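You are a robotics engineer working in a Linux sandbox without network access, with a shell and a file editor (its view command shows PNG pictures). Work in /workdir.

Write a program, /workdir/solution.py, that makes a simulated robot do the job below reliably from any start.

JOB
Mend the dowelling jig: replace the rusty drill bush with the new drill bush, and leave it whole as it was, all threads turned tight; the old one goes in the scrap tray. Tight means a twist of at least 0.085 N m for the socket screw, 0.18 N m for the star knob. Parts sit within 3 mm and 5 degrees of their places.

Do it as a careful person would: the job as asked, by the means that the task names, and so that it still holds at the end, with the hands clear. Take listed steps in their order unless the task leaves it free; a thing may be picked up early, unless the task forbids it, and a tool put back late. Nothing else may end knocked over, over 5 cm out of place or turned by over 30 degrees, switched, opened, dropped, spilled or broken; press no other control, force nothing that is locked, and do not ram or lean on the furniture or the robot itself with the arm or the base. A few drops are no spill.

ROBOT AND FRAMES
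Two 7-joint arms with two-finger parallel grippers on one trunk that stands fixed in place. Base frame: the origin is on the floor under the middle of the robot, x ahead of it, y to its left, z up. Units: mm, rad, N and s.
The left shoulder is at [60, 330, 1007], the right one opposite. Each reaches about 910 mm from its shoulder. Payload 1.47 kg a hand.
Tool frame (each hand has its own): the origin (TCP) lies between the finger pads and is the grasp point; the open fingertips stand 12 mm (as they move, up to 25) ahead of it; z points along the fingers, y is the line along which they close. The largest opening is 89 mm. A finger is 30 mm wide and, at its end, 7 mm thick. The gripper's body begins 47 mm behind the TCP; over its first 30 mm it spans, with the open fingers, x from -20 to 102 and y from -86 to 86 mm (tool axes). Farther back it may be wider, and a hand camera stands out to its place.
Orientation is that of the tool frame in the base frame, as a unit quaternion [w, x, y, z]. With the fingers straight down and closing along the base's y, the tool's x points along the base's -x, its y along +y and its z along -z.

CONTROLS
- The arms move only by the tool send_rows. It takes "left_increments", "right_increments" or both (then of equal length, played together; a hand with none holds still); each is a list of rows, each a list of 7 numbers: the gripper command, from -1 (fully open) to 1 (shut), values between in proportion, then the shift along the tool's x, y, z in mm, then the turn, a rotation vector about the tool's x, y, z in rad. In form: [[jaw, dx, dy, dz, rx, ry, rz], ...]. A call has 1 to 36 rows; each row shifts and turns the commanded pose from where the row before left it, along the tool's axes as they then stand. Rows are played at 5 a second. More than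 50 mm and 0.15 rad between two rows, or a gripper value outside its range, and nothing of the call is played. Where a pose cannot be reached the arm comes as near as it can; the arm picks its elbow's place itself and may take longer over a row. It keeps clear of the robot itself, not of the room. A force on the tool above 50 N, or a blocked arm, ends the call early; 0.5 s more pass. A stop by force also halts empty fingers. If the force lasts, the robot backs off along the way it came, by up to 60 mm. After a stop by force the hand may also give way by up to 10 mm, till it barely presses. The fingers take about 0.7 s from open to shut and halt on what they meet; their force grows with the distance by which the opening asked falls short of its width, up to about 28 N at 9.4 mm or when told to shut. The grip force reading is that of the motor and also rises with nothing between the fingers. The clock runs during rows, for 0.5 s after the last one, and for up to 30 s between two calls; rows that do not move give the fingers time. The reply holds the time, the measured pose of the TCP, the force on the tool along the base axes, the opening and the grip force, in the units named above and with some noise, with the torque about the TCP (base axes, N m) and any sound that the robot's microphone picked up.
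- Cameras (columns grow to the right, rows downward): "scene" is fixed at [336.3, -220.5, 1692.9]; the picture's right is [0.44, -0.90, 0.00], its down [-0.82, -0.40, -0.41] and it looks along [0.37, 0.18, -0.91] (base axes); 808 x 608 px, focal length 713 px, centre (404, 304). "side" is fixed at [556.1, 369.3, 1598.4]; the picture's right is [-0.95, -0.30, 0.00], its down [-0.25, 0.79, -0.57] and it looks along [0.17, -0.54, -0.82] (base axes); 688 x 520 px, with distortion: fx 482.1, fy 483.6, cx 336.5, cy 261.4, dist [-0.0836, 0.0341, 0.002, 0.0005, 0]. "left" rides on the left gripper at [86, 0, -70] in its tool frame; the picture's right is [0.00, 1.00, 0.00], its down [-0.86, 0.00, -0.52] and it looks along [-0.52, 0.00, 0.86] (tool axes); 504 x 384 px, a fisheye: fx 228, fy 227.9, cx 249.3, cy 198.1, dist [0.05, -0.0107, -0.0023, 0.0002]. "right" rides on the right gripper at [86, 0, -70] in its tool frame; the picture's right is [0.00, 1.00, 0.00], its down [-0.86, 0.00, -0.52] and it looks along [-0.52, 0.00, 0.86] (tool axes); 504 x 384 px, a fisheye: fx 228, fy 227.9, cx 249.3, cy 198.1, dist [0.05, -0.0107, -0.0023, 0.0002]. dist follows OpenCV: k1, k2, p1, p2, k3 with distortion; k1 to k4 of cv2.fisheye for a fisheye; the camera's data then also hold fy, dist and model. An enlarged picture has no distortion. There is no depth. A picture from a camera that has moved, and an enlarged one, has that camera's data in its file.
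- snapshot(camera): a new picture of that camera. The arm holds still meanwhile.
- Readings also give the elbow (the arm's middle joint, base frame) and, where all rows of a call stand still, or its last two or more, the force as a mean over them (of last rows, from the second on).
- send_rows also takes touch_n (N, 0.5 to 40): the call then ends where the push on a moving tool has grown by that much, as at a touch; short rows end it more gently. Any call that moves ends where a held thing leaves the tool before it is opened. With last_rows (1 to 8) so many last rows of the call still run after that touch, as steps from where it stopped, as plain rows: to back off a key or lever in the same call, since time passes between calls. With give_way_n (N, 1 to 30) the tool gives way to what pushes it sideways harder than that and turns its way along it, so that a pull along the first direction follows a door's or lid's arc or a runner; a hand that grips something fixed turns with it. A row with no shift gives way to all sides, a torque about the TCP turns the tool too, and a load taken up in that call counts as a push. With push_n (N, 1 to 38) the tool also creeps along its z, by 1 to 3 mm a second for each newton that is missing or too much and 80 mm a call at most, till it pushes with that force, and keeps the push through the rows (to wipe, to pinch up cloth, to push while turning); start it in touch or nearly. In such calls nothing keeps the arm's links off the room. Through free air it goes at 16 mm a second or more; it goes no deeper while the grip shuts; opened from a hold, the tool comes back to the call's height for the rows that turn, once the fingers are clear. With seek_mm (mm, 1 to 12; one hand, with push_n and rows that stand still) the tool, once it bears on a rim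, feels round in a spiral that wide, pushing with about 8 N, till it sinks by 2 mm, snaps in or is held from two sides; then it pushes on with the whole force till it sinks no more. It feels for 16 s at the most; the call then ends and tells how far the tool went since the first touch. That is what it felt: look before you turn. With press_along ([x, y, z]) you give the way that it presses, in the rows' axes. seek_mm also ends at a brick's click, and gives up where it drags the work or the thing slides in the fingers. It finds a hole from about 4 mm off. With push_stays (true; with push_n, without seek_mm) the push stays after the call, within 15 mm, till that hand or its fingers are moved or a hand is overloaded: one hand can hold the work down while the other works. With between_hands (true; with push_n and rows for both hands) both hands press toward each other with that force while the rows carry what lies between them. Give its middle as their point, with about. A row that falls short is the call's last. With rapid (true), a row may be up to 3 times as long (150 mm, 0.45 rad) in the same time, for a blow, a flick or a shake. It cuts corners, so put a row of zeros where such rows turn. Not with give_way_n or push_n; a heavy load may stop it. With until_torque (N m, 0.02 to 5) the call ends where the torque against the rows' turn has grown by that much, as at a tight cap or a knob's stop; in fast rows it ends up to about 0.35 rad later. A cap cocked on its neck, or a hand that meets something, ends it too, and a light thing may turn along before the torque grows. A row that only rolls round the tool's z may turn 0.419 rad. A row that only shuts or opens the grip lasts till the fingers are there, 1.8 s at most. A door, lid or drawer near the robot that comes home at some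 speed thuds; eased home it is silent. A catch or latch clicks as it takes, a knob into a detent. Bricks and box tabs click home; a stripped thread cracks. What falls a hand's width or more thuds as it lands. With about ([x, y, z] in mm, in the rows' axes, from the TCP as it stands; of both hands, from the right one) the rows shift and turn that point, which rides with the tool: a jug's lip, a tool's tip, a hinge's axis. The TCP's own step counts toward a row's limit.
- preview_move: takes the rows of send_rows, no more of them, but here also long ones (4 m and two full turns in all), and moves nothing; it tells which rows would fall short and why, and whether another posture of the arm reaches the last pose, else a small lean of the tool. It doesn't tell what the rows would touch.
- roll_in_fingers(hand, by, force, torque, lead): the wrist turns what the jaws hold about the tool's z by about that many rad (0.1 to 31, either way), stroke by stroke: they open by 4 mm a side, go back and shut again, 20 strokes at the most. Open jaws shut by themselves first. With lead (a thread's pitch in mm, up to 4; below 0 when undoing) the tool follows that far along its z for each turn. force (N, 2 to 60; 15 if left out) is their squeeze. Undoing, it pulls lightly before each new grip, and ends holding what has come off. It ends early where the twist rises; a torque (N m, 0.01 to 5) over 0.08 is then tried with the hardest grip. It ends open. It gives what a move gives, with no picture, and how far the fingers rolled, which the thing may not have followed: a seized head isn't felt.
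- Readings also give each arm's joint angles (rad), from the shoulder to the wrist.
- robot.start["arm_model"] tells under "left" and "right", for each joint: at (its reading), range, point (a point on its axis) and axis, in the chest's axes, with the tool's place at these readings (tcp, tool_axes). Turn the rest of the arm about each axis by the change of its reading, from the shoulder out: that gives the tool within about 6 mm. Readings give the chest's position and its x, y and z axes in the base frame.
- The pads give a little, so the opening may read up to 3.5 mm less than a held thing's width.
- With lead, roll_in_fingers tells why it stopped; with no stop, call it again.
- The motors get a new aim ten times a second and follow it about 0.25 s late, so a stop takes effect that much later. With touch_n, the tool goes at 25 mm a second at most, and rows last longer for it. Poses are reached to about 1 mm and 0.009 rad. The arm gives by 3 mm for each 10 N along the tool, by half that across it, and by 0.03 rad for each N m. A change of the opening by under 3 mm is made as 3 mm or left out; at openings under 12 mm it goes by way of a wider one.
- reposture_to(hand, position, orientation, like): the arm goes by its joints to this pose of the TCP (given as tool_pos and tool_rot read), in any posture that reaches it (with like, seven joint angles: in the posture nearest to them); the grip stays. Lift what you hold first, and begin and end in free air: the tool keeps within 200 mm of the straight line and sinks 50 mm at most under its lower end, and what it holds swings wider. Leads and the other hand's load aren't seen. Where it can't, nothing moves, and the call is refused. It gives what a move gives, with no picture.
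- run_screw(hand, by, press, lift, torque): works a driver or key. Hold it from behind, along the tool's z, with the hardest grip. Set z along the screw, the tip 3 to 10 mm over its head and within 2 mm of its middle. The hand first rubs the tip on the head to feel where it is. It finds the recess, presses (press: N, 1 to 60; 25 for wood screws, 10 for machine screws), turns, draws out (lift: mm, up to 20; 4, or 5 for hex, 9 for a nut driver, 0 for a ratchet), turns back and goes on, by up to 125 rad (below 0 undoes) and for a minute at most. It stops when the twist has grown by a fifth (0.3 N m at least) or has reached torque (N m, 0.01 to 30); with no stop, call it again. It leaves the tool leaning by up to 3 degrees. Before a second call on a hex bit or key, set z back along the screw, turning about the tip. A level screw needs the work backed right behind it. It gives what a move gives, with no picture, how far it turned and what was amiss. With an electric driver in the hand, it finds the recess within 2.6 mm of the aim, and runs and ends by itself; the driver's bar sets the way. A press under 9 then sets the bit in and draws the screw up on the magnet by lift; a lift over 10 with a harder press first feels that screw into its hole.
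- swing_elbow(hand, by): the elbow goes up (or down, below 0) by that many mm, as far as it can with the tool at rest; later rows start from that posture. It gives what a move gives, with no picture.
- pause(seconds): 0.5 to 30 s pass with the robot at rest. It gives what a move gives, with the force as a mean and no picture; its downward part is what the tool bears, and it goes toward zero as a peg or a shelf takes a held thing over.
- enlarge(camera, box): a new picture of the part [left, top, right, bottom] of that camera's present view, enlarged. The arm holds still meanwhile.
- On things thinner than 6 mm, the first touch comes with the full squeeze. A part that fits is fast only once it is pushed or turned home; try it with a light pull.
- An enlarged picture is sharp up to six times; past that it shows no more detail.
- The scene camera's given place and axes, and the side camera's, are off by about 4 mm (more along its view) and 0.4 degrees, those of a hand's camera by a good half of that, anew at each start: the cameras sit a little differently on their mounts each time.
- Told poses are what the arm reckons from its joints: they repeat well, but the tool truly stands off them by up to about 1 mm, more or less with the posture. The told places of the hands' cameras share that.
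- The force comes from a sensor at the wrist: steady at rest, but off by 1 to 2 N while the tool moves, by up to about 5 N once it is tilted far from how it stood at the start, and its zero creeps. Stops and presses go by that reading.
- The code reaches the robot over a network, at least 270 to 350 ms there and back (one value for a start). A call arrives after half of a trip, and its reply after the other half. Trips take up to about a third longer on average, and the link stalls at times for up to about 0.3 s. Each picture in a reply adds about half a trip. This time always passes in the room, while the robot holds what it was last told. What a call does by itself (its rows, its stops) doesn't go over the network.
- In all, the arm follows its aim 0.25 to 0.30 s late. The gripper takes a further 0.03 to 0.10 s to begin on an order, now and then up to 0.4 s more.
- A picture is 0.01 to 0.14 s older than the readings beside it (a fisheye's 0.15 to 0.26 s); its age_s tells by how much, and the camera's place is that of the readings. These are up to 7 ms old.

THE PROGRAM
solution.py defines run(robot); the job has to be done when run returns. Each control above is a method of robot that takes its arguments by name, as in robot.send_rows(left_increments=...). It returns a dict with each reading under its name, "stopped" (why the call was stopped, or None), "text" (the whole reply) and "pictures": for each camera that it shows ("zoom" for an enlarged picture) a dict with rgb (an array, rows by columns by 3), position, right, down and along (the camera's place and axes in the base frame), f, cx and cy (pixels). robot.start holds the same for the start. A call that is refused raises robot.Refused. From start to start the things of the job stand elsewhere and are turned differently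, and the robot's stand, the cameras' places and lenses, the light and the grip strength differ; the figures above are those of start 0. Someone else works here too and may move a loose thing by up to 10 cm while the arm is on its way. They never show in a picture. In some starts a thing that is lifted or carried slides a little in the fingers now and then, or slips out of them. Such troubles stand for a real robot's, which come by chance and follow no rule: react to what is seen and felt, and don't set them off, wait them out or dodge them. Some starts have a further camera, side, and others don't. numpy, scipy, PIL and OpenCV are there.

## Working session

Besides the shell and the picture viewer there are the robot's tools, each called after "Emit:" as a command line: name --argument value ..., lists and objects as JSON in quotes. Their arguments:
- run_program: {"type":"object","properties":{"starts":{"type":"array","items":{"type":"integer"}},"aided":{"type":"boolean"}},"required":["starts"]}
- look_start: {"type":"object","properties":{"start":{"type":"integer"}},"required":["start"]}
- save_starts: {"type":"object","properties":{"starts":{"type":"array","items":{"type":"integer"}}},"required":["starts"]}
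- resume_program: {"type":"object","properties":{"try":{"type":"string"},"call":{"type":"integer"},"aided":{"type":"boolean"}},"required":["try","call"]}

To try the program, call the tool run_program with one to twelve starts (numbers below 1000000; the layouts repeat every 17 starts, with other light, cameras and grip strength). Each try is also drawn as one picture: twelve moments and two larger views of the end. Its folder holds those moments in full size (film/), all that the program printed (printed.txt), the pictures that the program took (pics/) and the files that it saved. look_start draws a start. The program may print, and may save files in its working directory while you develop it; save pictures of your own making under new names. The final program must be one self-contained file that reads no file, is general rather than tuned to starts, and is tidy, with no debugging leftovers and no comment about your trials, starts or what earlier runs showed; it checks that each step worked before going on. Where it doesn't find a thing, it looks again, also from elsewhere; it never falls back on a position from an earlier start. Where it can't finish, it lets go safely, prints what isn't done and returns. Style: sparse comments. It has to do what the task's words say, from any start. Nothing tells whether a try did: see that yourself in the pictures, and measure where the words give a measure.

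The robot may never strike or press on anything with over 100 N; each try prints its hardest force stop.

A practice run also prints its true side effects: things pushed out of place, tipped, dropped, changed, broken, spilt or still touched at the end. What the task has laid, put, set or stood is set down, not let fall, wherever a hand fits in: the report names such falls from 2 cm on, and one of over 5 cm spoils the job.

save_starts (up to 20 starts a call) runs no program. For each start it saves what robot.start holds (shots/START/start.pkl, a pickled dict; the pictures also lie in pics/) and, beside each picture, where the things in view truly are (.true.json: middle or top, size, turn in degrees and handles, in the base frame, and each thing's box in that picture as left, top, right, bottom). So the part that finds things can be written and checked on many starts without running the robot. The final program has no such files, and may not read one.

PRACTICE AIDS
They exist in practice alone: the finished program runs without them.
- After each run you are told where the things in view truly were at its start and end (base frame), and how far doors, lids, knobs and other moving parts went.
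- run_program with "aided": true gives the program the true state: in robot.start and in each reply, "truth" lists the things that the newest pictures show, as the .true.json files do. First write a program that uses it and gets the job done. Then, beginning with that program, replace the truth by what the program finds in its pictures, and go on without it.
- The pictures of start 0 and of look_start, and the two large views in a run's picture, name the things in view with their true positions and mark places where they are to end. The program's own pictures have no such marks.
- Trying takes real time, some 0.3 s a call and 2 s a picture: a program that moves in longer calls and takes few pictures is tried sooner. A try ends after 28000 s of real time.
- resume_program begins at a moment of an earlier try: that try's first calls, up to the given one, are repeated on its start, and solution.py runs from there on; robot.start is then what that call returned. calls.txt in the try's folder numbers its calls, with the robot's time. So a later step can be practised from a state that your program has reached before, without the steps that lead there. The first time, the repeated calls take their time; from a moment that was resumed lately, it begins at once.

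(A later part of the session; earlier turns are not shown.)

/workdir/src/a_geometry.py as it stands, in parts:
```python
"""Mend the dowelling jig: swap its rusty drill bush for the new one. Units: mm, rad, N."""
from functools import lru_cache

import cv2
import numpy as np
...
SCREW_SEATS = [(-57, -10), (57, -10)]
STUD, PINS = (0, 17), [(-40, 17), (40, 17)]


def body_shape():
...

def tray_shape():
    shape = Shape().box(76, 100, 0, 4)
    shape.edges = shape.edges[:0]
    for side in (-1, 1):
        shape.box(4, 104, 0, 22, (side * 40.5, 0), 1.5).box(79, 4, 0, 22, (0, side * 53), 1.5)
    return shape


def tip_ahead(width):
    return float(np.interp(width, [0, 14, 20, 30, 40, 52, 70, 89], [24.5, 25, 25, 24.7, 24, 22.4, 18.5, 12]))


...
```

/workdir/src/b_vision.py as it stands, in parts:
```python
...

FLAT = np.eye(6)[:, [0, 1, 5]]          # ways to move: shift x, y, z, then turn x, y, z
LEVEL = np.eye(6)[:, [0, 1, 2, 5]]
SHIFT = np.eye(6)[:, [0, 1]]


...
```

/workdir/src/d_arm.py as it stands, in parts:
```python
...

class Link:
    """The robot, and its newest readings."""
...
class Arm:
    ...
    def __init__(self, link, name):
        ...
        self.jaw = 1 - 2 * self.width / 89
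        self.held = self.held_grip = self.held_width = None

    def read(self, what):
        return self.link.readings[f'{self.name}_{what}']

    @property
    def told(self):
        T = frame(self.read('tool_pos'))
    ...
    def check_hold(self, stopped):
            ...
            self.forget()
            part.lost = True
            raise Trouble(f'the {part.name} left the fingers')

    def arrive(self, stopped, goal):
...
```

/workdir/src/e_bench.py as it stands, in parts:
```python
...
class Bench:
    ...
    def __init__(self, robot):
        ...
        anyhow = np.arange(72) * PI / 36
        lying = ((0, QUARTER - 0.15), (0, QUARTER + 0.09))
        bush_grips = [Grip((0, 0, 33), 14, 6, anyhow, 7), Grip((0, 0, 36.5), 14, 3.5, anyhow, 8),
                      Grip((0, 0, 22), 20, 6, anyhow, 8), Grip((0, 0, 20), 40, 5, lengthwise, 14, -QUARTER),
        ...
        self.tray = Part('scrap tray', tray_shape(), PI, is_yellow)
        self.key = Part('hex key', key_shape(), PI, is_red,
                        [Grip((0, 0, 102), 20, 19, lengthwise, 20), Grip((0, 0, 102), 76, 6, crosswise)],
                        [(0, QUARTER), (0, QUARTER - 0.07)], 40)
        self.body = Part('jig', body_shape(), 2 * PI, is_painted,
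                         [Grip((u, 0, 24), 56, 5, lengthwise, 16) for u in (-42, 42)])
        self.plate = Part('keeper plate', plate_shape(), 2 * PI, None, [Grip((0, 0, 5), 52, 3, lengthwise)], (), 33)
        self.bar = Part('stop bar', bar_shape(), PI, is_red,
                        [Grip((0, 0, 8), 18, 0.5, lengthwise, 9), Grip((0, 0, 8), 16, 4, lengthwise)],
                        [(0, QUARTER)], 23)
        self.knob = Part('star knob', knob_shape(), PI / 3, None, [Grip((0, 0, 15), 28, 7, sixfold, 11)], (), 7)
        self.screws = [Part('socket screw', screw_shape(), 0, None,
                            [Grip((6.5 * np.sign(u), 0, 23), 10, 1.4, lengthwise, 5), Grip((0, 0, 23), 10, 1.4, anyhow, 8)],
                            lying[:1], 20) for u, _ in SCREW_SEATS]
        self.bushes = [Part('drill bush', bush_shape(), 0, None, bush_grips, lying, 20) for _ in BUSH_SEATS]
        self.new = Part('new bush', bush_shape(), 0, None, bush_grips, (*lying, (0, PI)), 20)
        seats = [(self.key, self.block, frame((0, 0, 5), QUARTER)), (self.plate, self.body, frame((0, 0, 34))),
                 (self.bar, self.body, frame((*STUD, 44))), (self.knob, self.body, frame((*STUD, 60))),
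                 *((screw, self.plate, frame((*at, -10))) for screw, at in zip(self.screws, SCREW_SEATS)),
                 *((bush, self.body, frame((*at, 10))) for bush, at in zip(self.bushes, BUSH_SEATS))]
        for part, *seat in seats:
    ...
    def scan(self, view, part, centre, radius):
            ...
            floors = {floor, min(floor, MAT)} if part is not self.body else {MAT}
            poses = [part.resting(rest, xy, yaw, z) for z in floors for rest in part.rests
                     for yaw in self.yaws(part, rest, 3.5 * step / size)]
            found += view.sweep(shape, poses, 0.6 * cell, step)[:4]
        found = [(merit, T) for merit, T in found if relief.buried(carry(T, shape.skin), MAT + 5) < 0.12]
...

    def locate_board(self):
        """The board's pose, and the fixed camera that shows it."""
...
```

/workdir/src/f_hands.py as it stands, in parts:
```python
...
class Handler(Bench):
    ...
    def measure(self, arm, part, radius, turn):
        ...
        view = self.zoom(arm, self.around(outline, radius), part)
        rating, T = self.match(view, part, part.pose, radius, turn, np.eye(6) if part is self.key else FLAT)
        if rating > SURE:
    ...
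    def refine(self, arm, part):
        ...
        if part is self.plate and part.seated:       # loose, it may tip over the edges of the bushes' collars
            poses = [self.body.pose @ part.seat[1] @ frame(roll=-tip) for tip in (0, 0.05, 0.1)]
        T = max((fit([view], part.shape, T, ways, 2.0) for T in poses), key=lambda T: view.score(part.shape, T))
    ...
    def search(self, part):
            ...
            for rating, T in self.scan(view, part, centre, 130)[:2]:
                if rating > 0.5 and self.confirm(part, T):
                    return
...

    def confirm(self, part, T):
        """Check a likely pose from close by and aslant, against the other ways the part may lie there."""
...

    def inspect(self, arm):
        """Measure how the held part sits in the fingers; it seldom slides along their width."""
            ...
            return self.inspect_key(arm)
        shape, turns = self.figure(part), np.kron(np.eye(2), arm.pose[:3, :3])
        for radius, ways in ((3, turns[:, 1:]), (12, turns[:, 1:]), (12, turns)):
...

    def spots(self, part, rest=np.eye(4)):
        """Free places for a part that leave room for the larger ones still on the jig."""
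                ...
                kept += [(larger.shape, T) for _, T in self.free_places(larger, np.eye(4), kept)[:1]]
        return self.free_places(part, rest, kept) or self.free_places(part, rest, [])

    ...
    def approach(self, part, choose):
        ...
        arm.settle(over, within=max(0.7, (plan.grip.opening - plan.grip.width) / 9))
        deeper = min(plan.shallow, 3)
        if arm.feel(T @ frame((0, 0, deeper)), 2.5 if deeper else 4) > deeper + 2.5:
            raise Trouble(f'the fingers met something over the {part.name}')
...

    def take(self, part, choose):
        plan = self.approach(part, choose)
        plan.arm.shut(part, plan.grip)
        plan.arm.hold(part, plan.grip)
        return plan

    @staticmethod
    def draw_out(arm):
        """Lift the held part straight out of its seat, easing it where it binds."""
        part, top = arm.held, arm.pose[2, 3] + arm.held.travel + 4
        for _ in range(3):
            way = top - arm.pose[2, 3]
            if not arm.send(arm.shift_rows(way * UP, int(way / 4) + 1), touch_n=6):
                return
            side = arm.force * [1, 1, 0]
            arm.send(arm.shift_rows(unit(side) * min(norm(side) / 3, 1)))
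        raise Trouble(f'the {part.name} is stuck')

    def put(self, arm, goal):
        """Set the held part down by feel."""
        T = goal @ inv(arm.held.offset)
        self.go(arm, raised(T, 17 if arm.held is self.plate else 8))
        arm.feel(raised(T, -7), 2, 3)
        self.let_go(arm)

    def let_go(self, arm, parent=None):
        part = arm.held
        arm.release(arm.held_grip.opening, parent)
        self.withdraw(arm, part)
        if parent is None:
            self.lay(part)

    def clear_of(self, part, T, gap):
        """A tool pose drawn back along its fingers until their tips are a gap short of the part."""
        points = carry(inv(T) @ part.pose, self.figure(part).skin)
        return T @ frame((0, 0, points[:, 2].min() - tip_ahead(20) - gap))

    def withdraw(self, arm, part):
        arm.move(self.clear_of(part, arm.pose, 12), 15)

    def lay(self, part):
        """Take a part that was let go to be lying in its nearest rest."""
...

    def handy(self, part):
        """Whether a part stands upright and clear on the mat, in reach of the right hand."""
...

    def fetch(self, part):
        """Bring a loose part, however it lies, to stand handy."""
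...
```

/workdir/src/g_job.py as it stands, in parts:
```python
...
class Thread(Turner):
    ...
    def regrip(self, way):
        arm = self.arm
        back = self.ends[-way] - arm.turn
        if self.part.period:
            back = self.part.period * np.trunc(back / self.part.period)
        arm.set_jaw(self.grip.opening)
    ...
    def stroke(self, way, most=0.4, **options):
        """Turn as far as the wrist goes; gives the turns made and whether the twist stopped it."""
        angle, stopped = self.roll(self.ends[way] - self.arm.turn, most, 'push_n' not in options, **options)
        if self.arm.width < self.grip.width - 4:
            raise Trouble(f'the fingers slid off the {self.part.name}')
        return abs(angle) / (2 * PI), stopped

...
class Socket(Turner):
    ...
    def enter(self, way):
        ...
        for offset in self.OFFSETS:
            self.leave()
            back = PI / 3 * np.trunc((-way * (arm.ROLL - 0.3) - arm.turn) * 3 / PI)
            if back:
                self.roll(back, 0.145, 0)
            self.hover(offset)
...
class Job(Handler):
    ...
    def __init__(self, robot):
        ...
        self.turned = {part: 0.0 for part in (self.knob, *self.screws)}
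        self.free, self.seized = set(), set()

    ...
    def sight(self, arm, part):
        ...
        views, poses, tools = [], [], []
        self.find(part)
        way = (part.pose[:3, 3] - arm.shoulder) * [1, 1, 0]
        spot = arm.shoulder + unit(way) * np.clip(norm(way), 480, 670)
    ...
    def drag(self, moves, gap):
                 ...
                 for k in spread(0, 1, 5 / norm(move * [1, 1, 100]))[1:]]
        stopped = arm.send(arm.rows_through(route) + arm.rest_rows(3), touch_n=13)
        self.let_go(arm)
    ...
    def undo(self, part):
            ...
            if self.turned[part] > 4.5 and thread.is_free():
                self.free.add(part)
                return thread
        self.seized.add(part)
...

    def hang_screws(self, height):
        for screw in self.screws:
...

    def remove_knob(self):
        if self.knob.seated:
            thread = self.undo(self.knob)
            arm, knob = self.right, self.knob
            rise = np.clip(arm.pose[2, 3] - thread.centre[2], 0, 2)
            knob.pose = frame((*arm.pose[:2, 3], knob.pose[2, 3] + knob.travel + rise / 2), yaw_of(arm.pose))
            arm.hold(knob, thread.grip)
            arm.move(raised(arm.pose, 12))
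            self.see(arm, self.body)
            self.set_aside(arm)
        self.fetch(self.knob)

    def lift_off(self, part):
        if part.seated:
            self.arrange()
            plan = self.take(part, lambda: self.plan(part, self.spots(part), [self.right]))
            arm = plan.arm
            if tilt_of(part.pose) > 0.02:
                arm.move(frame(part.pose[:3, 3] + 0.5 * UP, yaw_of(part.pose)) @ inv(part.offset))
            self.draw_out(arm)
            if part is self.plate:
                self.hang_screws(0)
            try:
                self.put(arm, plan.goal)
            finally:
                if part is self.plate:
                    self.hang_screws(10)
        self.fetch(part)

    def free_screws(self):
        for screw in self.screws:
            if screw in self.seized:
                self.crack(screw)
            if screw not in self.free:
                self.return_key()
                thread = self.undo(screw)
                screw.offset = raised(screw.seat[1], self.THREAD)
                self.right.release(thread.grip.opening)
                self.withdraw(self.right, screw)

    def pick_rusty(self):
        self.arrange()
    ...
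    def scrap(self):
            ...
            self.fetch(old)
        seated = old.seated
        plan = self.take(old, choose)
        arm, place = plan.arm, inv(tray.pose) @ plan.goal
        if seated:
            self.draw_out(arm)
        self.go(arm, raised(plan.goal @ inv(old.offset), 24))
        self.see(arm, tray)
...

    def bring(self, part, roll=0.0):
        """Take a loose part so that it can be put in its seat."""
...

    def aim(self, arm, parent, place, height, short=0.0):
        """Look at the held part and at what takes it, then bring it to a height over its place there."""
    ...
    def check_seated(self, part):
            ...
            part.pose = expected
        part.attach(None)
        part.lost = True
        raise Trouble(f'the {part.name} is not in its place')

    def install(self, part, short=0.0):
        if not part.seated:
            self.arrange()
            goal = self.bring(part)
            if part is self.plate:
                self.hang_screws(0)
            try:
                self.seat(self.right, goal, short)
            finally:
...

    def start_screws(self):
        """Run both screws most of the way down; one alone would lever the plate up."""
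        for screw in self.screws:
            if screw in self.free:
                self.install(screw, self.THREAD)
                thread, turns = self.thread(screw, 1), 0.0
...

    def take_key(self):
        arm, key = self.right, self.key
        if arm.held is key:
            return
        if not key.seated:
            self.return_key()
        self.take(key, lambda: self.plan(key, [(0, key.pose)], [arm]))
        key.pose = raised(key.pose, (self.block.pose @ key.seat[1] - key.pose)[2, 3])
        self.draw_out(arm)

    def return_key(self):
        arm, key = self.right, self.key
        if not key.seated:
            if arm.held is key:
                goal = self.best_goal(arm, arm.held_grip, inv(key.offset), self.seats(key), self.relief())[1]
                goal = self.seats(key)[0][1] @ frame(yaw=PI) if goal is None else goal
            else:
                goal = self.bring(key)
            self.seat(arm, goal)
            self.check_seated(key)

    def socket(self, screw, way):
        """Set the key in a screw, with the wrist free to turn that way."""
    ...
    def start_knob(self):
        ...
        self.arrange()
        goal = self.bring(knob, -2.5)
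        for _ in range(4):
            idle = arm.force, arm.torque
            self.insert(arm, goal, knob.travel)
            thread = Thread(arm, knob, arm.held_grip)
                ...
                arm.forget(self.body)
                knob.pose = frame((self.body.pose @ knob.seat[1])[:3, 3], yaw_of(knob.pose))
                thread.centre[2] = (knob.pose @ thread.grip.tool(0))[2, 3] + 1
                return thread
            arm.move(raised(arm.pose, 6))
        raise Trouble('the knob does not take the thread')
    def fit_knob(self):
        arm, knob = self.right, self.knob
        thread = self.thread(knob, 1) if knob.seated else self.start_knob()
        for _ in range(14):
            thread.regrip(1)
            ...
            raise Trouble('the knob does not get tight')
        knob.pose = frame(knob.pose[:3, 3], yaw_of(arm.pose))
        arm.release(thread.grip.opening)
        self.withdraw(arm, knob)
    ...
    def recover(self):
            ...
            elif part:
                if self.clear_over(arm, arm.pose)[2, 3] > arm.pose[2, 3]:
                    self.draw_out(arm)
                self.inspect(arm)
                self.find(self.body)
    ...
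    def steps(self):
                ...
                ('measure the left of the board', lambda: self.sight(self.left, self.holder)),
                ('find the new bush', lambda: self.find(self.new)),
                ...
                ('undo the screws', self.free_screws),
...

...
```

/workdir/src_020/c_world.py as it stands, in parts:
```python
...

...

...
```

View /workdir/m.png

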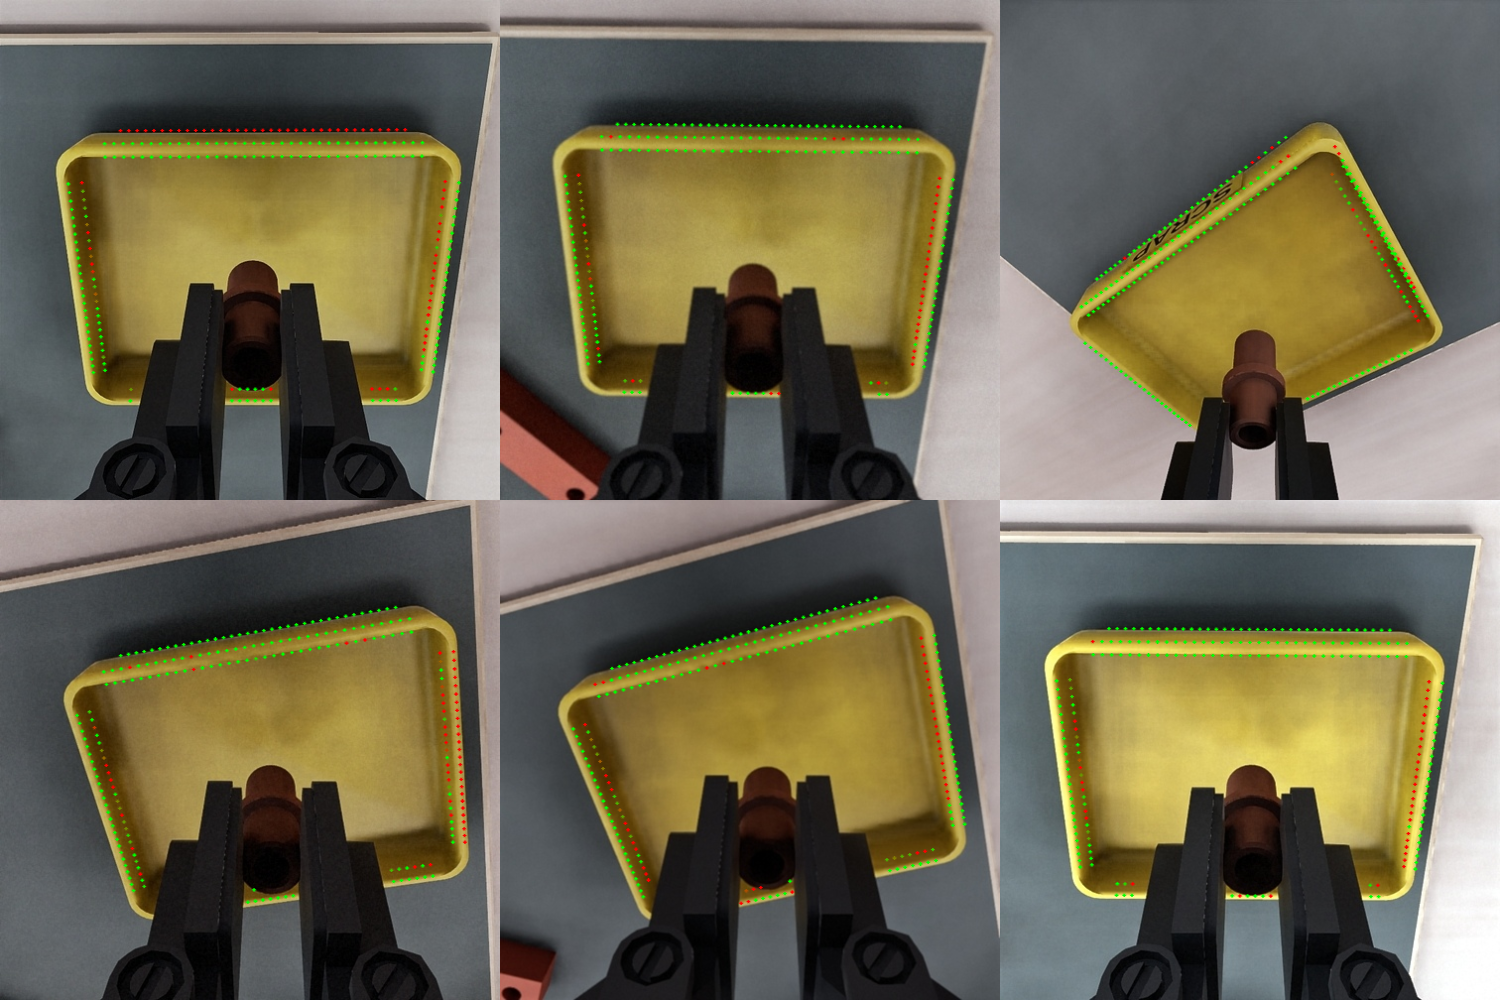

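```bash
cd /workdir && cat > t12.py <<'E'
exec(open('t11.py').read().split('def mk')[0])
from scipy.optimize import least_squares
D=[]
for v,T in V:
    r,g,b=cv2.GaussianBlur(v.rgb,(0,0),1).astype(float).transpose(2,0,1)
    m=((g>1.35*b+5)&(r>.85*g)&(r<1.4*g)).astype(np.uint8)
    m=cv2.morphologyEx(m,cv2.MORPH_OPEN,np.ones((3,3)))
    n,l,st,_=cv2.connectedComponentsWithStats(m); keep=np.isin(l,[i for i in range(1,n) if st[i,4]>1500]).astype(np.uint8)
    h=cv2.convexHull(cv2.findNonZero(keep)); im=np.zeros_like(m); cv2.polylines(im,[h],True,1)
    P=cv2.findNonZero(im&cv2.dilate(keep,np.ones((3,3))))[::6,0].astype(float); D.append(P)
def rr(a,b,c,z):
    t=np.linspace(0,PI/2,6); return np.vstack([np.column_stack([sx*(a-c+c*np.cos(t)),sy*(b-c+c*np.sin(t)),z+0*t]) for sx in(-1,1) for sy in(-1,1)])
def res(p):
    a,b,h,c,fa=p[:5]; out=[]
    for k,((v,T),P) in enumerate(zip(V,D)):
        X=carry(frame((*p[5+2*k:7+2*k],0))@T,np.vstack([rr(a,b,c,h),rr(a+fa,b+fa,c,0)]))
        H=ConvexHull(v.project(X)[0]).equations; out+= [(P@H[:,:2].T+H[:,2]).max(1),3*p[5+2*k:7+2*k]]
    return np.concatenate(out)
s=least_squares(res,[41,53,21,6,0]+[0]*(2*len(V)),loss='soft_l1',diff_step=None,x_scale=1); print(s.x,np.median(abs(s.fun)))
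E
python3 t12.py
```

```text
[43.25 55.69 20.83  9.09 -1.02  0.52  1.01 -0.81  0.01  0.86  1.29 -0.22  0.04 -0.43  0.84 -0.19 -0.05] 0.43343915139655564
```

```bash
cd /workdir && cat > t12.py <<'E'
exec(open('t11.py').read().split('def mk')[0])
def mk(a,b,h,r,f):
    shape = Shape().box(76, 100, 0, 4)
    for side in (-1, 1):
        shape.box(3, 108, 0, 21, (side * 40.5, 0)).box(84, 3, 0, 21, (0, side * 53))
    shape.edges = shape.edges[:0]
    for side in (-1, 1):
        for z, out, radius in ((h, 0, r), (0, f, 0)):
            shape.line((side*(a+out),-46,z),(side*(a+out),46,z),radius).line((-34,side*(b+out),z),(34,side*(b+out),z),radius)
    return shape
def m(v,s,T):
    found=v.sweep(s,[T@frame((2,-3,0),a) for a in spread(-.12,.12,.02)],8,.9)
    return max(((v.score(s,F),F) for F in [fit([v],s,F,FLAT,1.8) for _,F in found[:2]]),key=lambda f:f[0])
for r in (1.5,1.75,2,2.25):
  for h in (20,21,22):
    k=(21-h)*.4
    s=mk(43.25-r+k*.7,55.7-r+k,h,r,r-1-k); R=[m(v,s,T) for v,T in V]
    print(r,h,np.round([x[0] for x in R],2),np.round([norm((x[1]-T)[:2,3]) for x,(v,T) in zip(R,V)],1))
s=mk(41.5,53.9,21,1.75,.8); show([(v,s,m(v,s,T)[1],'') for v,T in V],3,500)
E
python3 t12.py
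```

```text
1.5 20 [0.96 0.76 0.8  0.96 0.69 0.9 ] [2.  2.2 2.2 0.7 0.8 3.1]
1.5 21 [0.93 0.77 0.68 0.97 0.84 0.92] [2.  2.3 1.4 0.8 1.2 3.1]
1.5 22 [0.88 0.86 0.78 0.93 0.82 0.83] [1.2 1.2 1.4 0.7 1.2 0.4]
1.75 20 [0.91 0.74 0.81 0.96 0.7  0.88] [2.  2.2 2.2 0.7 0.8 3.1]
1.75 21 [0.93 0.76 0.85 0.98 0.84 0.91] [2.  2.2 1.5 0.6 1.1 3. ]
1.75 22 [0.53 0.8  0.71 0.76 0.81 0.81] [0.9 1.  1.8 0.1 1.2 0.3]
2 20 [0.91 0.76 0.8  0.96 0.66 0.88] [2.  2.2 2.1 0.7 0.8 3.1]
2 21 [0.91 0.74 0.74 0.96 0.87 0.91] [2.  2.1 2.1 0.6 1.1 3. ]
2 22 [0.64 0.63 0.79 0.65 0.6  0.58] [1.  1.2 1.9 0.2 0.3 0.9]
2.25 20 [0.91 0.75 0.81 0.96 0.67 0.88] [2.  2.2 2.1 0.7 0.8 3. ]
2.25 21 [0.63 0.67 0.76 0.74 0.68 0.54] [2.  1.  2.2 4.4 0.4 2.2]
2.25 22 [0.66 0.73 0.62 0.78 0.56 0.56] [2.7 0.9 1.7 5.3 0.  2. ]
```

View /workdir/m.png

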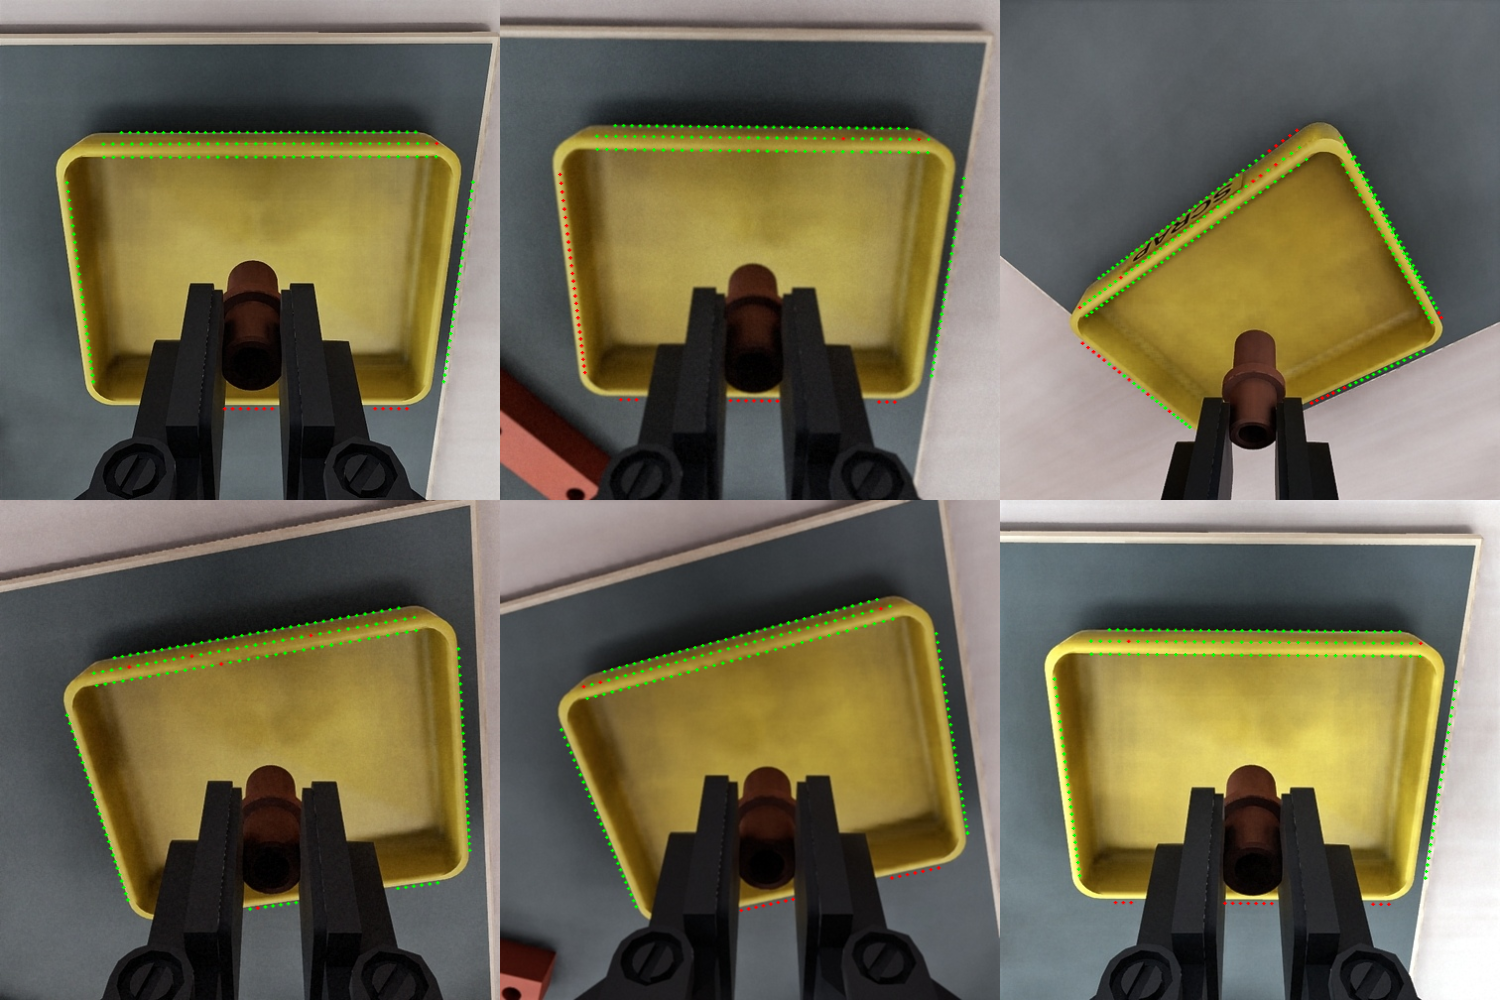

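```bash
cd /workdir && rm -rf src_024 && cp -r src src_024 && python3 - <<'E'
exec(open('ed.py').read())
cut(A,'def tray_shape():','def tip_ahead','''def tray_shape():
    shape = Shape().box(76, 100, 0, 4)
    for side in (-1, 1):
        shape.box(3, 108, 0, 21, (side * 40.5, 0)).box(84, 3, 0, 21, (0, side * 53))
    shape.edges = shape.edges[:0]
    for side, (x, y, z, radius) in product((-1, 1), ((41.5, 53.8, 22, 1.5), (42.4, 54.7, 0, 0))):
        shape.line((side * x, -46, z), (side * x, 46, z), radius).line((-34, side * y, z), (34, side * y, z), radius)
    return shape


''')
sub(A,'from functools import lru_cache\n','from functools import lru_cache\nfrom itertools import product\n')
sub(A,"STUD, PINS = (0, 17), [(-40, 17), (40, 17)]\n","STUD, PINS = (0, 17), [(-40, 17), (40, 17)]\nTHREAD = 5.0        # a free screw stands this much over a tight one\n")
sub(B,"""FLAT = np.eye(6)[:, [0, 1, 5]]          # ways to move: shift x, y, z, then turn x, y, z
LEVEL = np.eye(6)[:, [0, 1, 2, 5]]
SHIFT = np.eye(6)[:, [0, 1]]
""","""FREE = np.eye(6)        # ways to move: shift x, y, z, then turn x, y, z
SHIFT, FLAT, LEVEL, STANDING = (FREE[:, ways] for ways in ([0, 1], [0, 1, 5], [0, 1, 2, 5], [0, 1, 3, 4, 5]))
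""")
cut(C,'    def __init__(self, name, shape, period','    @property\n    def pose','''    def __init__(self, name, shape, period=0.0, colour=None, grips=(), travel=0.0, rests=(0,), props=()):
        self.name, self.shape, self.period, self.colour, self.grips = name, shape, period, colour, grips
        self.travel = travel                                        # how far it slides into or out of its seat
        self.rests = [frame(roll=roll) for roll in rests]           # how it can lie on a level floor
        self.props = [frame(pitch=p, roll=r) for p, r in props]     # how it may lean on something
        self.middle = (shape.skin.min(0) + shape.skin.max(0)) / 2
        self.parent, self.offset, self.seat = None, None, None
        self.lost = self.undone = False

''')
cut(C,'    def rides_on','class Relief','''    def at_home(self, short=0.0):
        """Whether it lies straight in its seat, and no more than so much short of the bottom."""
        if not self.seated:
            return False
        off = inv(self.seat[1]) @ self.offset
        proud = (carry(off, self.shape.skin) - self.shape.skin)[:, 2].max()
        return proud < short + 4 and (self.period < 2 or abs(wrap(yaw_of(off), self.period)) < 0.2)

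    def caught(self):
        """Whether it stands anywhere along the way into its seat."""
        if self.seat is None:
            return False
        off = inv(self.seat[0].pose @ self.seat[1]) @ self.pose
        ends = carry(off, [(0, 0, 0), (0, 0, self.travel - off[2, 3])])
        return -4 < off[2, 3] < self.travel + 2 and tilt_of(off) < 0.35 and norm(ends[:, :2], axis=1).min() < 3.5

    def rides_on(self, other):
        return self is other or (isinstance(self.parent, Part) and self.parent.rides_on(other))

    def resting(self, rest, xy, yaw, floor):
        """The pose that lies in this rest on a level floor, its middle over xy."""
        T = frame(yaw=yaw) @ rest
        return frame((*(xy - carry(T, self.middle)[:2]), floor - carry(T, self.shape.skin)[:, 2].min())) @ T

    def postures(self, step, floors, bottom):
        """(rest, yaw, floor) for all the ways to lie on the floors, or to lean with one end on the bottom."""
        for rest, floor in [*product(self.rests, floors), *product(self.props, [bottom])]:
            period = self.period if abs(rest[2, 2]) > 0.999 else 2 * PI
            for yaw in spread(0, period, step)[:-1] if period else [0]:
                yield rest, yaw, floor


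class Plate(Part):
    """Undone screws hang in the plate, or stand on whatever is under it."""
    screws = ()

    def attach(self, parent, T=None):
        super().attach(parent, T)
        for screw in self.screws:
            if screw.seated and screw.undone:
                screw.offset = raised(screw.seat[1], THREAD if self.seated else 10 * (parent is None))


''')
sub(D,"        self.held = self.held_grip = self.held_width = None\n","        self.held = self.held_grip = self.held_width = None\n        self.idle = self.force\n")
cut(E,'        lying = ((0, QUARTER - 0.15)','        bush_grips','        lying = (0, QUARTER - 0.15, QUARTER + 0.09, PI)\n')
cut(E,"        self.key = Part('hex key'","        seats = [",'''        self.key = Part('hex key', key_shape(), PI, is_red,
                        [Grip((0, 0, 102), 20, 19, lengthwise, 20), Grip((0, 0, 102), 76, 6, crosswise)], 40,
                        (QUARTER - 0.07, QUARTER), [(0, QUARTER + a) for a in (-0.5, -0.28, 0.25, 0.5, 0.8)])
        self.body = Part('jig', body_shape(), 2 * PI, is_painted,
                         [Grip((u, 0, 24), 56, 5, lengthwise, 16) for u in (-42, 42)])
        self.plate = Plate('keeper plate', plate_shape(), 2 * PI, None, [Grip((0, 0, 5), 52, 3, lengthwise)], 33)
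        self.bar = Part('stop bar', bar_shape(), PI, is_red,
                        [Grip((0, 0, 8), 18, 0.5, lengthwise, 9), Grip((0, 0, 8), 16, 4, lengthwise, 9, QUARTER)], 23,
                        (0, QUARTER), grid((0.3, 0.6), (0, QUARTER)))
        self.knob = Part('star knob', knob_shape(), PI / 3, None,
                         [Grip((0, 0, 15), 28, 7, sixfold, 11), Grip((0, 0, 15), 31, 7, sixfold + PI / 6, 11)], 7,
                         (0, 0.92, QUARTER, PI))
        self.screws = [Part('socket screw', screw_shape(), 0, None,
                            [Grip((6.5 * np.sign(u), 0, 23), 10, 1.4, lengthwise, 5), Grip((0, 0, 23), 10, 1.4, anyhow, 8)],
                            20, (QUARTER - 0.1, PI)) for u, _ in SCREW_SEATS]
        self.bushes = [Part('drill bush', bush_shape(), 0, None, bush_grips, 20, lying) for _ in BUSH_SEATS]
        self.new = Part('new bush', bush_shape(), 0, None, bush_grips, 20, lying)
        self.key.middle, self.plate.screws = self.key.grips[0].point, self.screws
''')
E
grep -n "Grip((0, 0, 8), 16" src_024/e_bench.py; python3 - <<'E'
import json,glob
for n in range(17):
    f=(glob.glob(f'/workdir/shots/{n}/*.true.json')+glob.glob(f'/workdir/shots/{n}/pics/*.true.json'))[0]
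    d=json.load(open(f)); d=d if isinstance(d,list) else d.get('things',d)
    o={t['name']:t for t in d}; b=o['jig repair job board']['centre']
    nb=[t for t in d if t['name']=='drill bush' and t['foot_top_z'][0]<755]
    print(n,b,o['tee handle hex key']['yaw'],o['dowelling jig body']['yaw'],o['star knob']['yaw'],[(t['centre'],t['tilt']) for t in nb])
E
```

```text
34:                        [Grip((0, 0, 8), 18, 0.5, lengthwise, 9), Grip((0, 0, 8), 16, 4, lengthwise)],
0 [705.0, -100.0, 767.0] -90.0 -43.0 -43.0 [([662.0, 167.0, 769.0], 0)]
1 [705.0, -100.0, 767.0] -90.0 -105.0 -105.0 [([832.0, 131.0, 769.0], 0)]Traceback (most recent call last):
  File "<stdin>", line 5, in <module>
KeyError: 'jig repair job board'
```

```bash
cd /workdir && python3 - <<'E'
exec(open('ed.py').read())
sub(E,"""Grip((0, 0, 8), 16, 4, lengthwise, 9, QUARTER)], 23,
                        (0, QUARTER), grid""","""Grip((0, 0, 8), 16, -2, lengthwise, 9, -QUARTER)],
                        23, (0, 0.68, QUARTER), grid""")
sub(E,"""            poses = [part.resting(rest, xy, yaw, z) for z in floors for rest in part.rests
                     for yaw in self.yaws(part, rest, 3.5 * step / size)]
""","""            poses = [part.resting(rest, xy, yaw, z) for rest, yaw, z in part.postures(3.5 * step / size, floors, MAT)]
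""")
cut(E,"    @staticmethod\n    def yaws","    def locate_board","")
sub(F,"np.eye(6) if part is self.key else FLAT)","STANDING if part.seated else FLAT)")
sub(F,"poses = [self.body.pose @ part.seat[1] @ frame(roll=-tip) for tip in (0, 0.05, 0.1)]","poses += [self.body.pose @ part.seat[1] @ frame(roll=-tip) for tip in (0, 0.05, 0.1)]")
sub(F,'''        part.attach(None)
        part.lost = True
        self.leave()
        self.follow_board()
        middle = np.array([*carry(part.pose, part.shape.skin.mean(0))[:2], MAT])
''','''        self.leave()
        self.follow_board()
        middle = np.array([*carry(part.pose, part.middle)[:2], MAT])
''')
sub(F,"if rating > 0.5 and self.confirm(part, T):","if rating > 0.45 and self.confirm(part, T):")
cut(F,"    def confirm(self","    def inspect(self",'''    def guesses(self, part, T, relief):
        """How a part may lie about a pose: fallen straight from it, a little cocked, or in any posture."""
        middle, low = carry(T, part.middle), carry(T, part.shape.skin)[:, 2].min()
        turns = [(0, 0, 0)] + [0.2 * way * T[:3, axis] for way in (-1, 1) for axis in (0, 1) if part.seat]
        poses = [twist(-drop * UP, turn, middle) @ T for drop in spread(0, max(low - MAT, 0), 4) for turn in turns]
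        floors = set(relief.under(self.around(middle[None], 14)).clip(max=low + 10)) | {min(relief.under(middle), MAT)}
        postures = part.postures(7 / np.ptp(part.shape.skin, axis=0).max(), floors, MAT)
        return poses + [part.resting(rest, middle[:2], yaw, floor) for rest, yaw, floor in postures]

    def confirm(self, part, near):
        """Tell from close by how a part lies about a pose; off the floor, that takes more than one side."""
        shape, relief, views, poses = self.figure(part), self.relief(part), [], []
        points, middle = carry(near, shape.skin), carry(near, part.middle)
        guesses = self.guesses(part, near, relief)
        box = self.around(np.vstack([carry(T, shape.skin[::9]) for T in guesses[::5]]), 14)

        def merit(T):
            ratings = sorted(self.rate(view, part, shape, fit([view], shape, T, SHIFT, 1)) for view in views)
            sunk = carry(T, part.shape.skin)[:, 2].min() < min(relief.under(carry(T, part.middle)), MAT) - 3
            return np.mean(ratings[-2:]) - 0.1 * (sunk or relief.clearance(part.shape.skin, T, 4) > 3)
        for roll in (0.0, 2.0, -2.0):
            arm, goal = self.lookout(middle, max(points[:, 2].max() + 45, MAT + 150), self.arms_for(middle), roll, 0)
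            if arm is None:
                continue
            self.go(arm, goal, 89)
            view = self.zoom(arm, box, part)
            views.append(view)
            poses += [fit([view], shape, T, FLAT, 3) for _, T in view.sweep(shape, guesses, 16, 1.8)[:30]]
            fitted = poses if len(views) == 1 else [fit(views, shape, T, FREE, 4, part.middle) for T in poses]
            rating, T = max(((merit(T), T) for T in fitted), key=lambda f: f[0], default=(0, near))
            if rating > 0.8 and (len(views) > 1 or carry(T, part.shape.skin)[:, 2].min() < MAT + 1):
                break
        if views and rating > SURE + (0.1 if len(views) == 1 else 0.03):
            self.adopt(part, T)
        return not part.lost

    def adopt(self, part, T):
        """Take a lost part to be at a pose: caught in its seat, in one of its rests, or propped up."""
        if part.period and tilt_of(T) < 0.5:
            T = T @ frame(yaw=part.period * round(wrap(yaw_of(part.pose) - yaw_of(T)) / part.period))
        part.pose, part.lost = T, False
        if part.caught():
            return part.attach(part.seat[0])
        laid = self.laid(part)
        if norm(laid[2, :3] - T[2, :3]) < 0.12 and abs(carry(laid - T, part.middle)[2]) < 3:
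            part.pose = laid

    def find(self, part):
        part = self.root(part)
        if part.lost:
            part.attach(None)
            if not self.confirm(part, part.pose):
                self.search(part)

''')
sub(F,"turns = self.figure(part), np.kron(np.eye(2), arm.pose[:3, :3])","turns = self.figure(part), np.kron(np.eye(2), arm.pose[:3, :3])")
sub(F,"""        deeper = min(plan.shallow, 3)
""","""        arm.idle, deeper = arm.force, min(plan.shallow, 3)
""")
cut(F,"    def take(self","    def let_go",'''    def take(self, part, choose):
        """Grasp a part, and draw it out if it is in its seat."""
        plan = self.approach(part, choose)
        arm, seated = plan.arm, part.seated
        arm.shut(part, plan.grip)
        arm.hold(part, plan.grip)
        if seated:
            if tilt_of(part.pose) > 0.02:
                arm.move(frame(part.pose[:3, 3] + 0.5 * UP, yaw_of(part.pose)) @ inv(part.offset))
            self.draw_out(arm, part.travel + 4)
        return plan

    def draw_out(self, arm, rise):
        """Lift the held part straight up, easing it where it binds; what is held fast is left."""
        part, low, binds = arm.held, arm.pose, 0
        for _ in range(14):
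            risen = arm.pose[2, 3] - low[2, 3]
            if risen > rise - 1.5:
                return
            stopped = arm.send(arm.shift_rows(min(rise - risen, 11) * UP, 3), touch_n=5)
            load = arm.force - arm.idle
            bound = load[2] < -4
            binds += bound
            if binds > 2:
                break
            if stopped or bound:
                back = bound * (arm.pose[2, 3] - low[2, 3] - max(risen - 2, 0))
                arm.send(arm.shift_rows((load * [0.3, 0.3, 0]).clip(-1, 1) - back * UP, 3))
        arm.move(low, 4)
        self.let_go(arm, lost=True)
        raise Stuck(f'the {part.name} is stuck')

    def put(self, arm, goal):
        """Set the held part down by feel."""
        T = goal @ inv(arm.held.offset)
        self.go(arm, raised(T, 17 if arm.held is self.plate else 8))
        room = self.relief().clearance(hand_points(round(arm.width)), T, 1)
        arm.feel(raised(T, -np.clip(room + 2, 0, 12)), 2, 3)
        self.let_go(arm)

''')
cut(F,"    def let_go","    def clear_of",'''    def let_go(self, arm, parent=None, lost=False):
        part = arm.held
        arm.release(arm.held_grip.opening, parent)
        part.lost = lost
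        self.withdraw(arm, part)
        if parent is None and not lost:
            part.pose = self.laid(part)

''')
cut(F,"    def lay(self","    def handy",'''    def laid(self, part):
        """A part's pose in the rest that is nearest to how it stands."""
        T = part.pose
        middle = carry(T, part.middle)[:2]
        rest = max(part.rests, key=lambda R: R[2, 2] * T[2, 2] + norm(R[2, :2]) * norm(T[2, :2]))
        yaw = yaw_of(T) if abs(rest[2, 2]) > 0.9 else np.arctan2(T[1, 2], T[0, 2]) - np.arctan2(rest[1, 2], rest[0, 2])
        return part.resting(rest, middle, yaw, min(self.relief(part).under(middle), MAT + 4))

    def set_aside(self, arm):
        """Put the held part on a free place, in the rest that suits the grasp best."""
        part = arm.held
        for height, rest in product((0, 8), part.rests):
            _, goal = self.best_goal(arm, arm.held_grip, inv(part.offset), self.spots(part, rest, height), self.relief())
            if goal is not None:
                return self.put(arm, goal)
        raise Trouble(f'there is no room for the {part.name}')

''')
cut(F,"    def fetch(self","",'''    def shift(self, part):
        """Take a part to a free place, as near upright as one grasp can bring it."""
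        def plans():
            yield self.plan(part, self.spots(part, part.rests[0]), [self.right])
            for cant, rest, height in product((0.2, 0.5), part.rests[:3], (0, 8)):
                yield self.plan(part, self.spots(part, rest, height), [self.right, self.left], LEANS, most_cant=cant)
        plan = self.take(part, lambda: next(filter(None, plans()), None))
        self.put(plan.arm, plan.goal)

    def fetch(self, part):
        """Bring a part, however it lies, to stand handy."""
        self.find(part)
        for _ in range(5):
            if self.handy(part):
                return
            self.shift(part)
        raise Trouble(f'the {part.name} could not be stood up')
''')
sub(F,"    def spots(self, part, rest=np.eye(4)):","    def spots(self, part, rest, height=0):")
sub(F,"        return self.free_places(part, rest, kept) or self.free_places(part, rest, [])","        places = self.free_places(part, rest, kept) or self.free_places(part, rest, [])\n        return [(cost, raised(T, height)) for cost, T in places]")
sub(D,'''class Link:''','''class Stuck(Trouble):
    """A part would not come out."""


class Link:''')

# ---- job
sub(G,'''            raise Trouble(f'the fingers slid off the {self.part.name}')
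''','''            raise Trouble(f'the fingers slid off the {part.name}')
        if part.seated:
            height = (part.offset - part.seat[1])[2, 3]
            rise = np.clip(height - angle / (2 * PI), 0, part.travel if part.period else THREAD) - height
            part.offset = raised(part.offset, rise) @ frame(yaw=-angle * (part.period > 0))
''')
sub(G,'''        angle, stopped = self.roll(self.ends[way]''','''        part = self.part
        angle, stopped = self.roll(self.ends[way]''')
sub(G,'''        arm = self.arm
        arm.send(arm.shift_rows(3 * UP, 2) + arm.rest_rows(2))
        free = self.load[2] > -2
''','''        arm, low = self.arm, self.arm.pose[2, 3]
        arm.send(arm.shift_rows(3 * UP, 2) + arm.rest_rows(2))
        free = self.load[2] > -1.4 and arm.pose[2, 3] > low + 1
''')
sub(G,"    THREAD = 5.0        # a free screw stands this much over a tight one\n","")
sub(G,"self.free, self.seized = set(), set()","self.seized = set()")
sub(G,"self.THREAD","THREAD",0)
sub(G,"        self.find(part)\n        way = (part.pose","        self.find(part)\n        way = (part.pose")
cut(G,"        stopped = arm.send(arm.rows_through(route)","            self.leave()",'''        blocked = False
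        while route and not blocked and arm.send(arm.rows_through(route) + arm.rest_rows(3), touch_n=13):
            blocked = norm(arm.force - arm.idle) > 8
            route = route[np.argmin([apart(T, arm.pose) for T in route]) + 1:]
        self.let_go(arm)
        self.see(arm, body)
        if blocked:
''')
sub(G,"                self.free.add(part)\n","                part.undone = True\n")
cut(G,"    def hang_screws","    def pick_rusty",'''    def remove_knob(self):
        arm, knob = self.right, self.knob
        self.find(knob)
        if knob.seated:
            thread = self.undo(knob)
            rise = np.clip(arm.pose[2, 3] - thread.centre[2], 0, 2)
            height = (self.body.pose @ knob.seat[1])[2, 3] + knob.travel + rise / 2
            knob.pose = frame((*arm.pose[:2, 3], height), yaw_of(arm.pose))
            arm.hold(knob, thread.grip)
            self.draw_out(arm, 11)
            self.see(arm, self.body)
            self.set_aside(arm)
        self.fetch(knob)

    def lift_off(self, part):
        self.find(part)
        if part.seated:
            self.arrange()
        self.fetch(part)

    def free_screws(self):
        for screw in self.screws:
            if screw in self.seized:
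                self.crack(screw)
            if not screw.undone:
                self.return_key()
                thread = self.undo(screw)
                self.right.release(thread.grip.opening)
                self.withdraw(self.right, screw)

    def remove_plate(self):
        self.find(self.plate)
        if self.plate.seated:
            self.free_screws()
        try:
            self.lift_off(self.plate)
        except Stuck:
            for screw in self.screws:
                screw.undone, screw.offset = False, raised(screw.seat[1], THREAD)
            raise

''')
sub(G,'''        seated = old.seated
        plan = self.take(old, choose)
        arm, place = plan.arm, inv(tray.pose) @ plan.goal
        if seated:
            self.draw_out(arm)
''','''        plan = self.take(old, choose)
        arm, place = plan.arm, inv(tray.pose) @ plan.goal
''')
cut(G,"    def bring(self","    def aim(self",'''    def bring(self, part, leans=LEANS, roll=0.0):
        """Take a part so that it can be put in its seat."""
        def choose():
            return self.plan(part, self.seats(part), [self.right], leans, roll)
        for _ in range(3):
            if choose():
                break
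            self.shift(part)
        return self.take(part, choose).goal

''')
cut(G,"    def install(self","    def start_screws",'''    def install(self, part, short=0.0):
        self.find(part)
        if not part.at_home(short):
            self.arrange()
            self.seat(self.right, self.bring(part), short)
        self.check_seated(part)

''')
sub(G,"            if screw in self.free:\n","            if screw.undone:\n")
sub(G,'''                screw.offset = raised(screw.seat[1], THREAD + 0.5 - turns)
                self.free.discard(screw)
''','''                screw.undone = False
''')
cut(G,"    def take_key","    def socket",'''    def take_key(self):
        arm, key = self.right, self.key
        if arm.held is not key:
            self.return_key()
            self.take(key, lambda: self.plan(key, [(0, key.pose)], [arm]))

    def return_key(self):
        arm, key = self.right, self.key
        self.find(key)
        if not key.at_home():
            if arm.held is key:
                goal = self.best_goal(arm, arm.held_grip, inv(key.offset), self.seats(key), self.relief())[1]
                goal = self.seats(key)[0][1] @ frame(yaw=PI) if goal is None else goal
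            else:
                goal = self.bring(key, LEANS[LEANS < 0.01])     # its tip is to be on the camera's side
            self.seat(arm, goal)
            self.check_seated(key)

''')
sub(G,"        goal = self.bring(knob, -2.5)\n        for _ in range(4):\n            idle = arm.force, arm.torque\n","        goal = self.bring(knob, (0.0,), -2.5)\n        for _ in range(4):\n            idle = arm.force, arm.torque\n")
sub(G,'''        arm, knob = self.right, self.knob
        self.arrange()
        goal = self.bring(knob''','''        arm, knob = self.right, self.knob
        self.remove_knob()
        self.arrange()
        goal = self.bring(knob''')
sub(G,'''                knob.pose = frame((self.body.pose @ knob.seat[1])[:3, 3], yaw_of(knob.pose))
                thread.centre[2] = (knob.pose @ thread.grip.tool(0))[2, 3] + 1
                return thread
''','''                knob.pose = frame(carry(self.body.pose @ knob.seat[1], 6 * UP), yaw_of(knob.pose))
                knob.undone = False
                return thread
''')
sub(G,'''        thread = self.thread(knob, 1) if knob.seated else self.start_knob()
''','''        self.find(knob)
        thread = self.thread(knob, 1) if knob.seated and not knob.undone else self.start_knob()
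        thread.centre[2] = (self.body.pose @ knob.seat[1] @ thread.grip.tool(0))[2, 3] + 1
''')
sub(G,"        knob.pose = frame(knob.pose[:3, 3], yaw_of(arm.pose))\n        arm.release","        knob.pose = frame((self.body.pose @ knob.seat[1])[:3, 3], yaw_of(arm.pose))\n        arm.release")
sub(G,'''                if self.clear_over(arm, arm.pose)[2, 3] > arm.pose[2, 3]:
                    self.draw_out(arm)
''','''                self.draw_out(arm, (self.clear_over(arm, arm.pose) - arm.pose)[2, 3])
''')
sub(G,'''                part.lost = True
                self.let_go(arm)
''','''                self.let_go(arm, lost=True)
''')
sub(G,"('find the new bush', lambda: self.find(self.new)),","('find the new bush', lambda: self.search(self.new)),")
sub(G,"('take the keeper plate off', lambda: self.lift_off(self.plate)),","('take the keeper plate off', self.remove_plate),")
E
./build.sh && python3 - <<'E'
import json,glob
for n in range(17):
    o={}
    for f in (glob.glob(f'/workdir/shots/{n}/*.true.json')+glob.glob(f'/workdir/shots/{n}/pics/*.true.json')):
        d=json.load(open(f)); d=d if isinstance(d,list) else d.get('things',d)
        for t in d: o[t['name']+('*' if t['name']=='drill bush' and t['foot_top_z'][0]<755 else '')]=t
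    nb=o.get('drill bush*',{})
    print(n,o['tee handle hex key']['yaw'],o['dowelling jig body']['yaw'],o['star knob']['yaw'],nb.get('centre'),nb.get('tilt'),nb.get('foot_top_z'))
E
```

```text
2164 solution.py
0 -90.0 -43.0 -43.0 [662.0, 167.0, 769.0] 0 [749.0, 789.0]
1 -90.0 -105.0 -105.0 [832.0, 131.0, 769.0] 0 [749.0, 789.0]
2 -90.0 -40.0 -40.0 [840.0, 148.0, 749.0] 82 [734.0, 764.0]
3 -90.0 -147.0 -147.0 [743.0, 171.0, 769.0] 0 [749.0, 789.0]
4 -90.0 -135.0 -135.0 [782.0, 184.0, 760.0] 0 [740.0, 780.0]
5 -90.0 -93.0 -93.0 [797.0, 78.0, 769.0] 0 [749.0, 789.0]
6 -90.0 -124.0 -124.0 [826.0, 93.0, 769.0] 0 [749.0, 789.0]
7 -90.0 -76.0 -76.0 [685.0, 138.0, 769.0] 0 [749.0, 789.0]
8 -90.0 -130.0 -130.0 [766.0, 215.0, 769.0] 0 [749.0, 789.0]
9 -90.0 -95.0 -95.0 [685.0, 147.0, 769.0] 0 [749.0, 789.0]
10 -90.0 -57.0 -57.0 [728.0, 188.0, 760.0] 0 [740.0, 780.0]
11 -90.0 -83.0 -83.0 [734.0, 241.0, 769.0] 0 [749.0, 789.0]
12 -90.0 -63.0 -63.0 [758.0, 246.0, 760.0] 0 [740.0, 780.0]
13 -90.0 -95.0 -95.0 [791.0, 289.0, 760.0] 0 [740.0, 780.0]
14 -90.0 -134.0 -134.0 [713.0, 149.0, 769.0] 0 [749.0, 789.0]
15 -90.0 -68.0 -68.0 [755.0, 170.0, 769.0] 0 [749.0, 789.0]
16 -90.0 -91.0 -91.0 [778.0, 136.0, 760.0] 0 [740.0, 780.0]
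```

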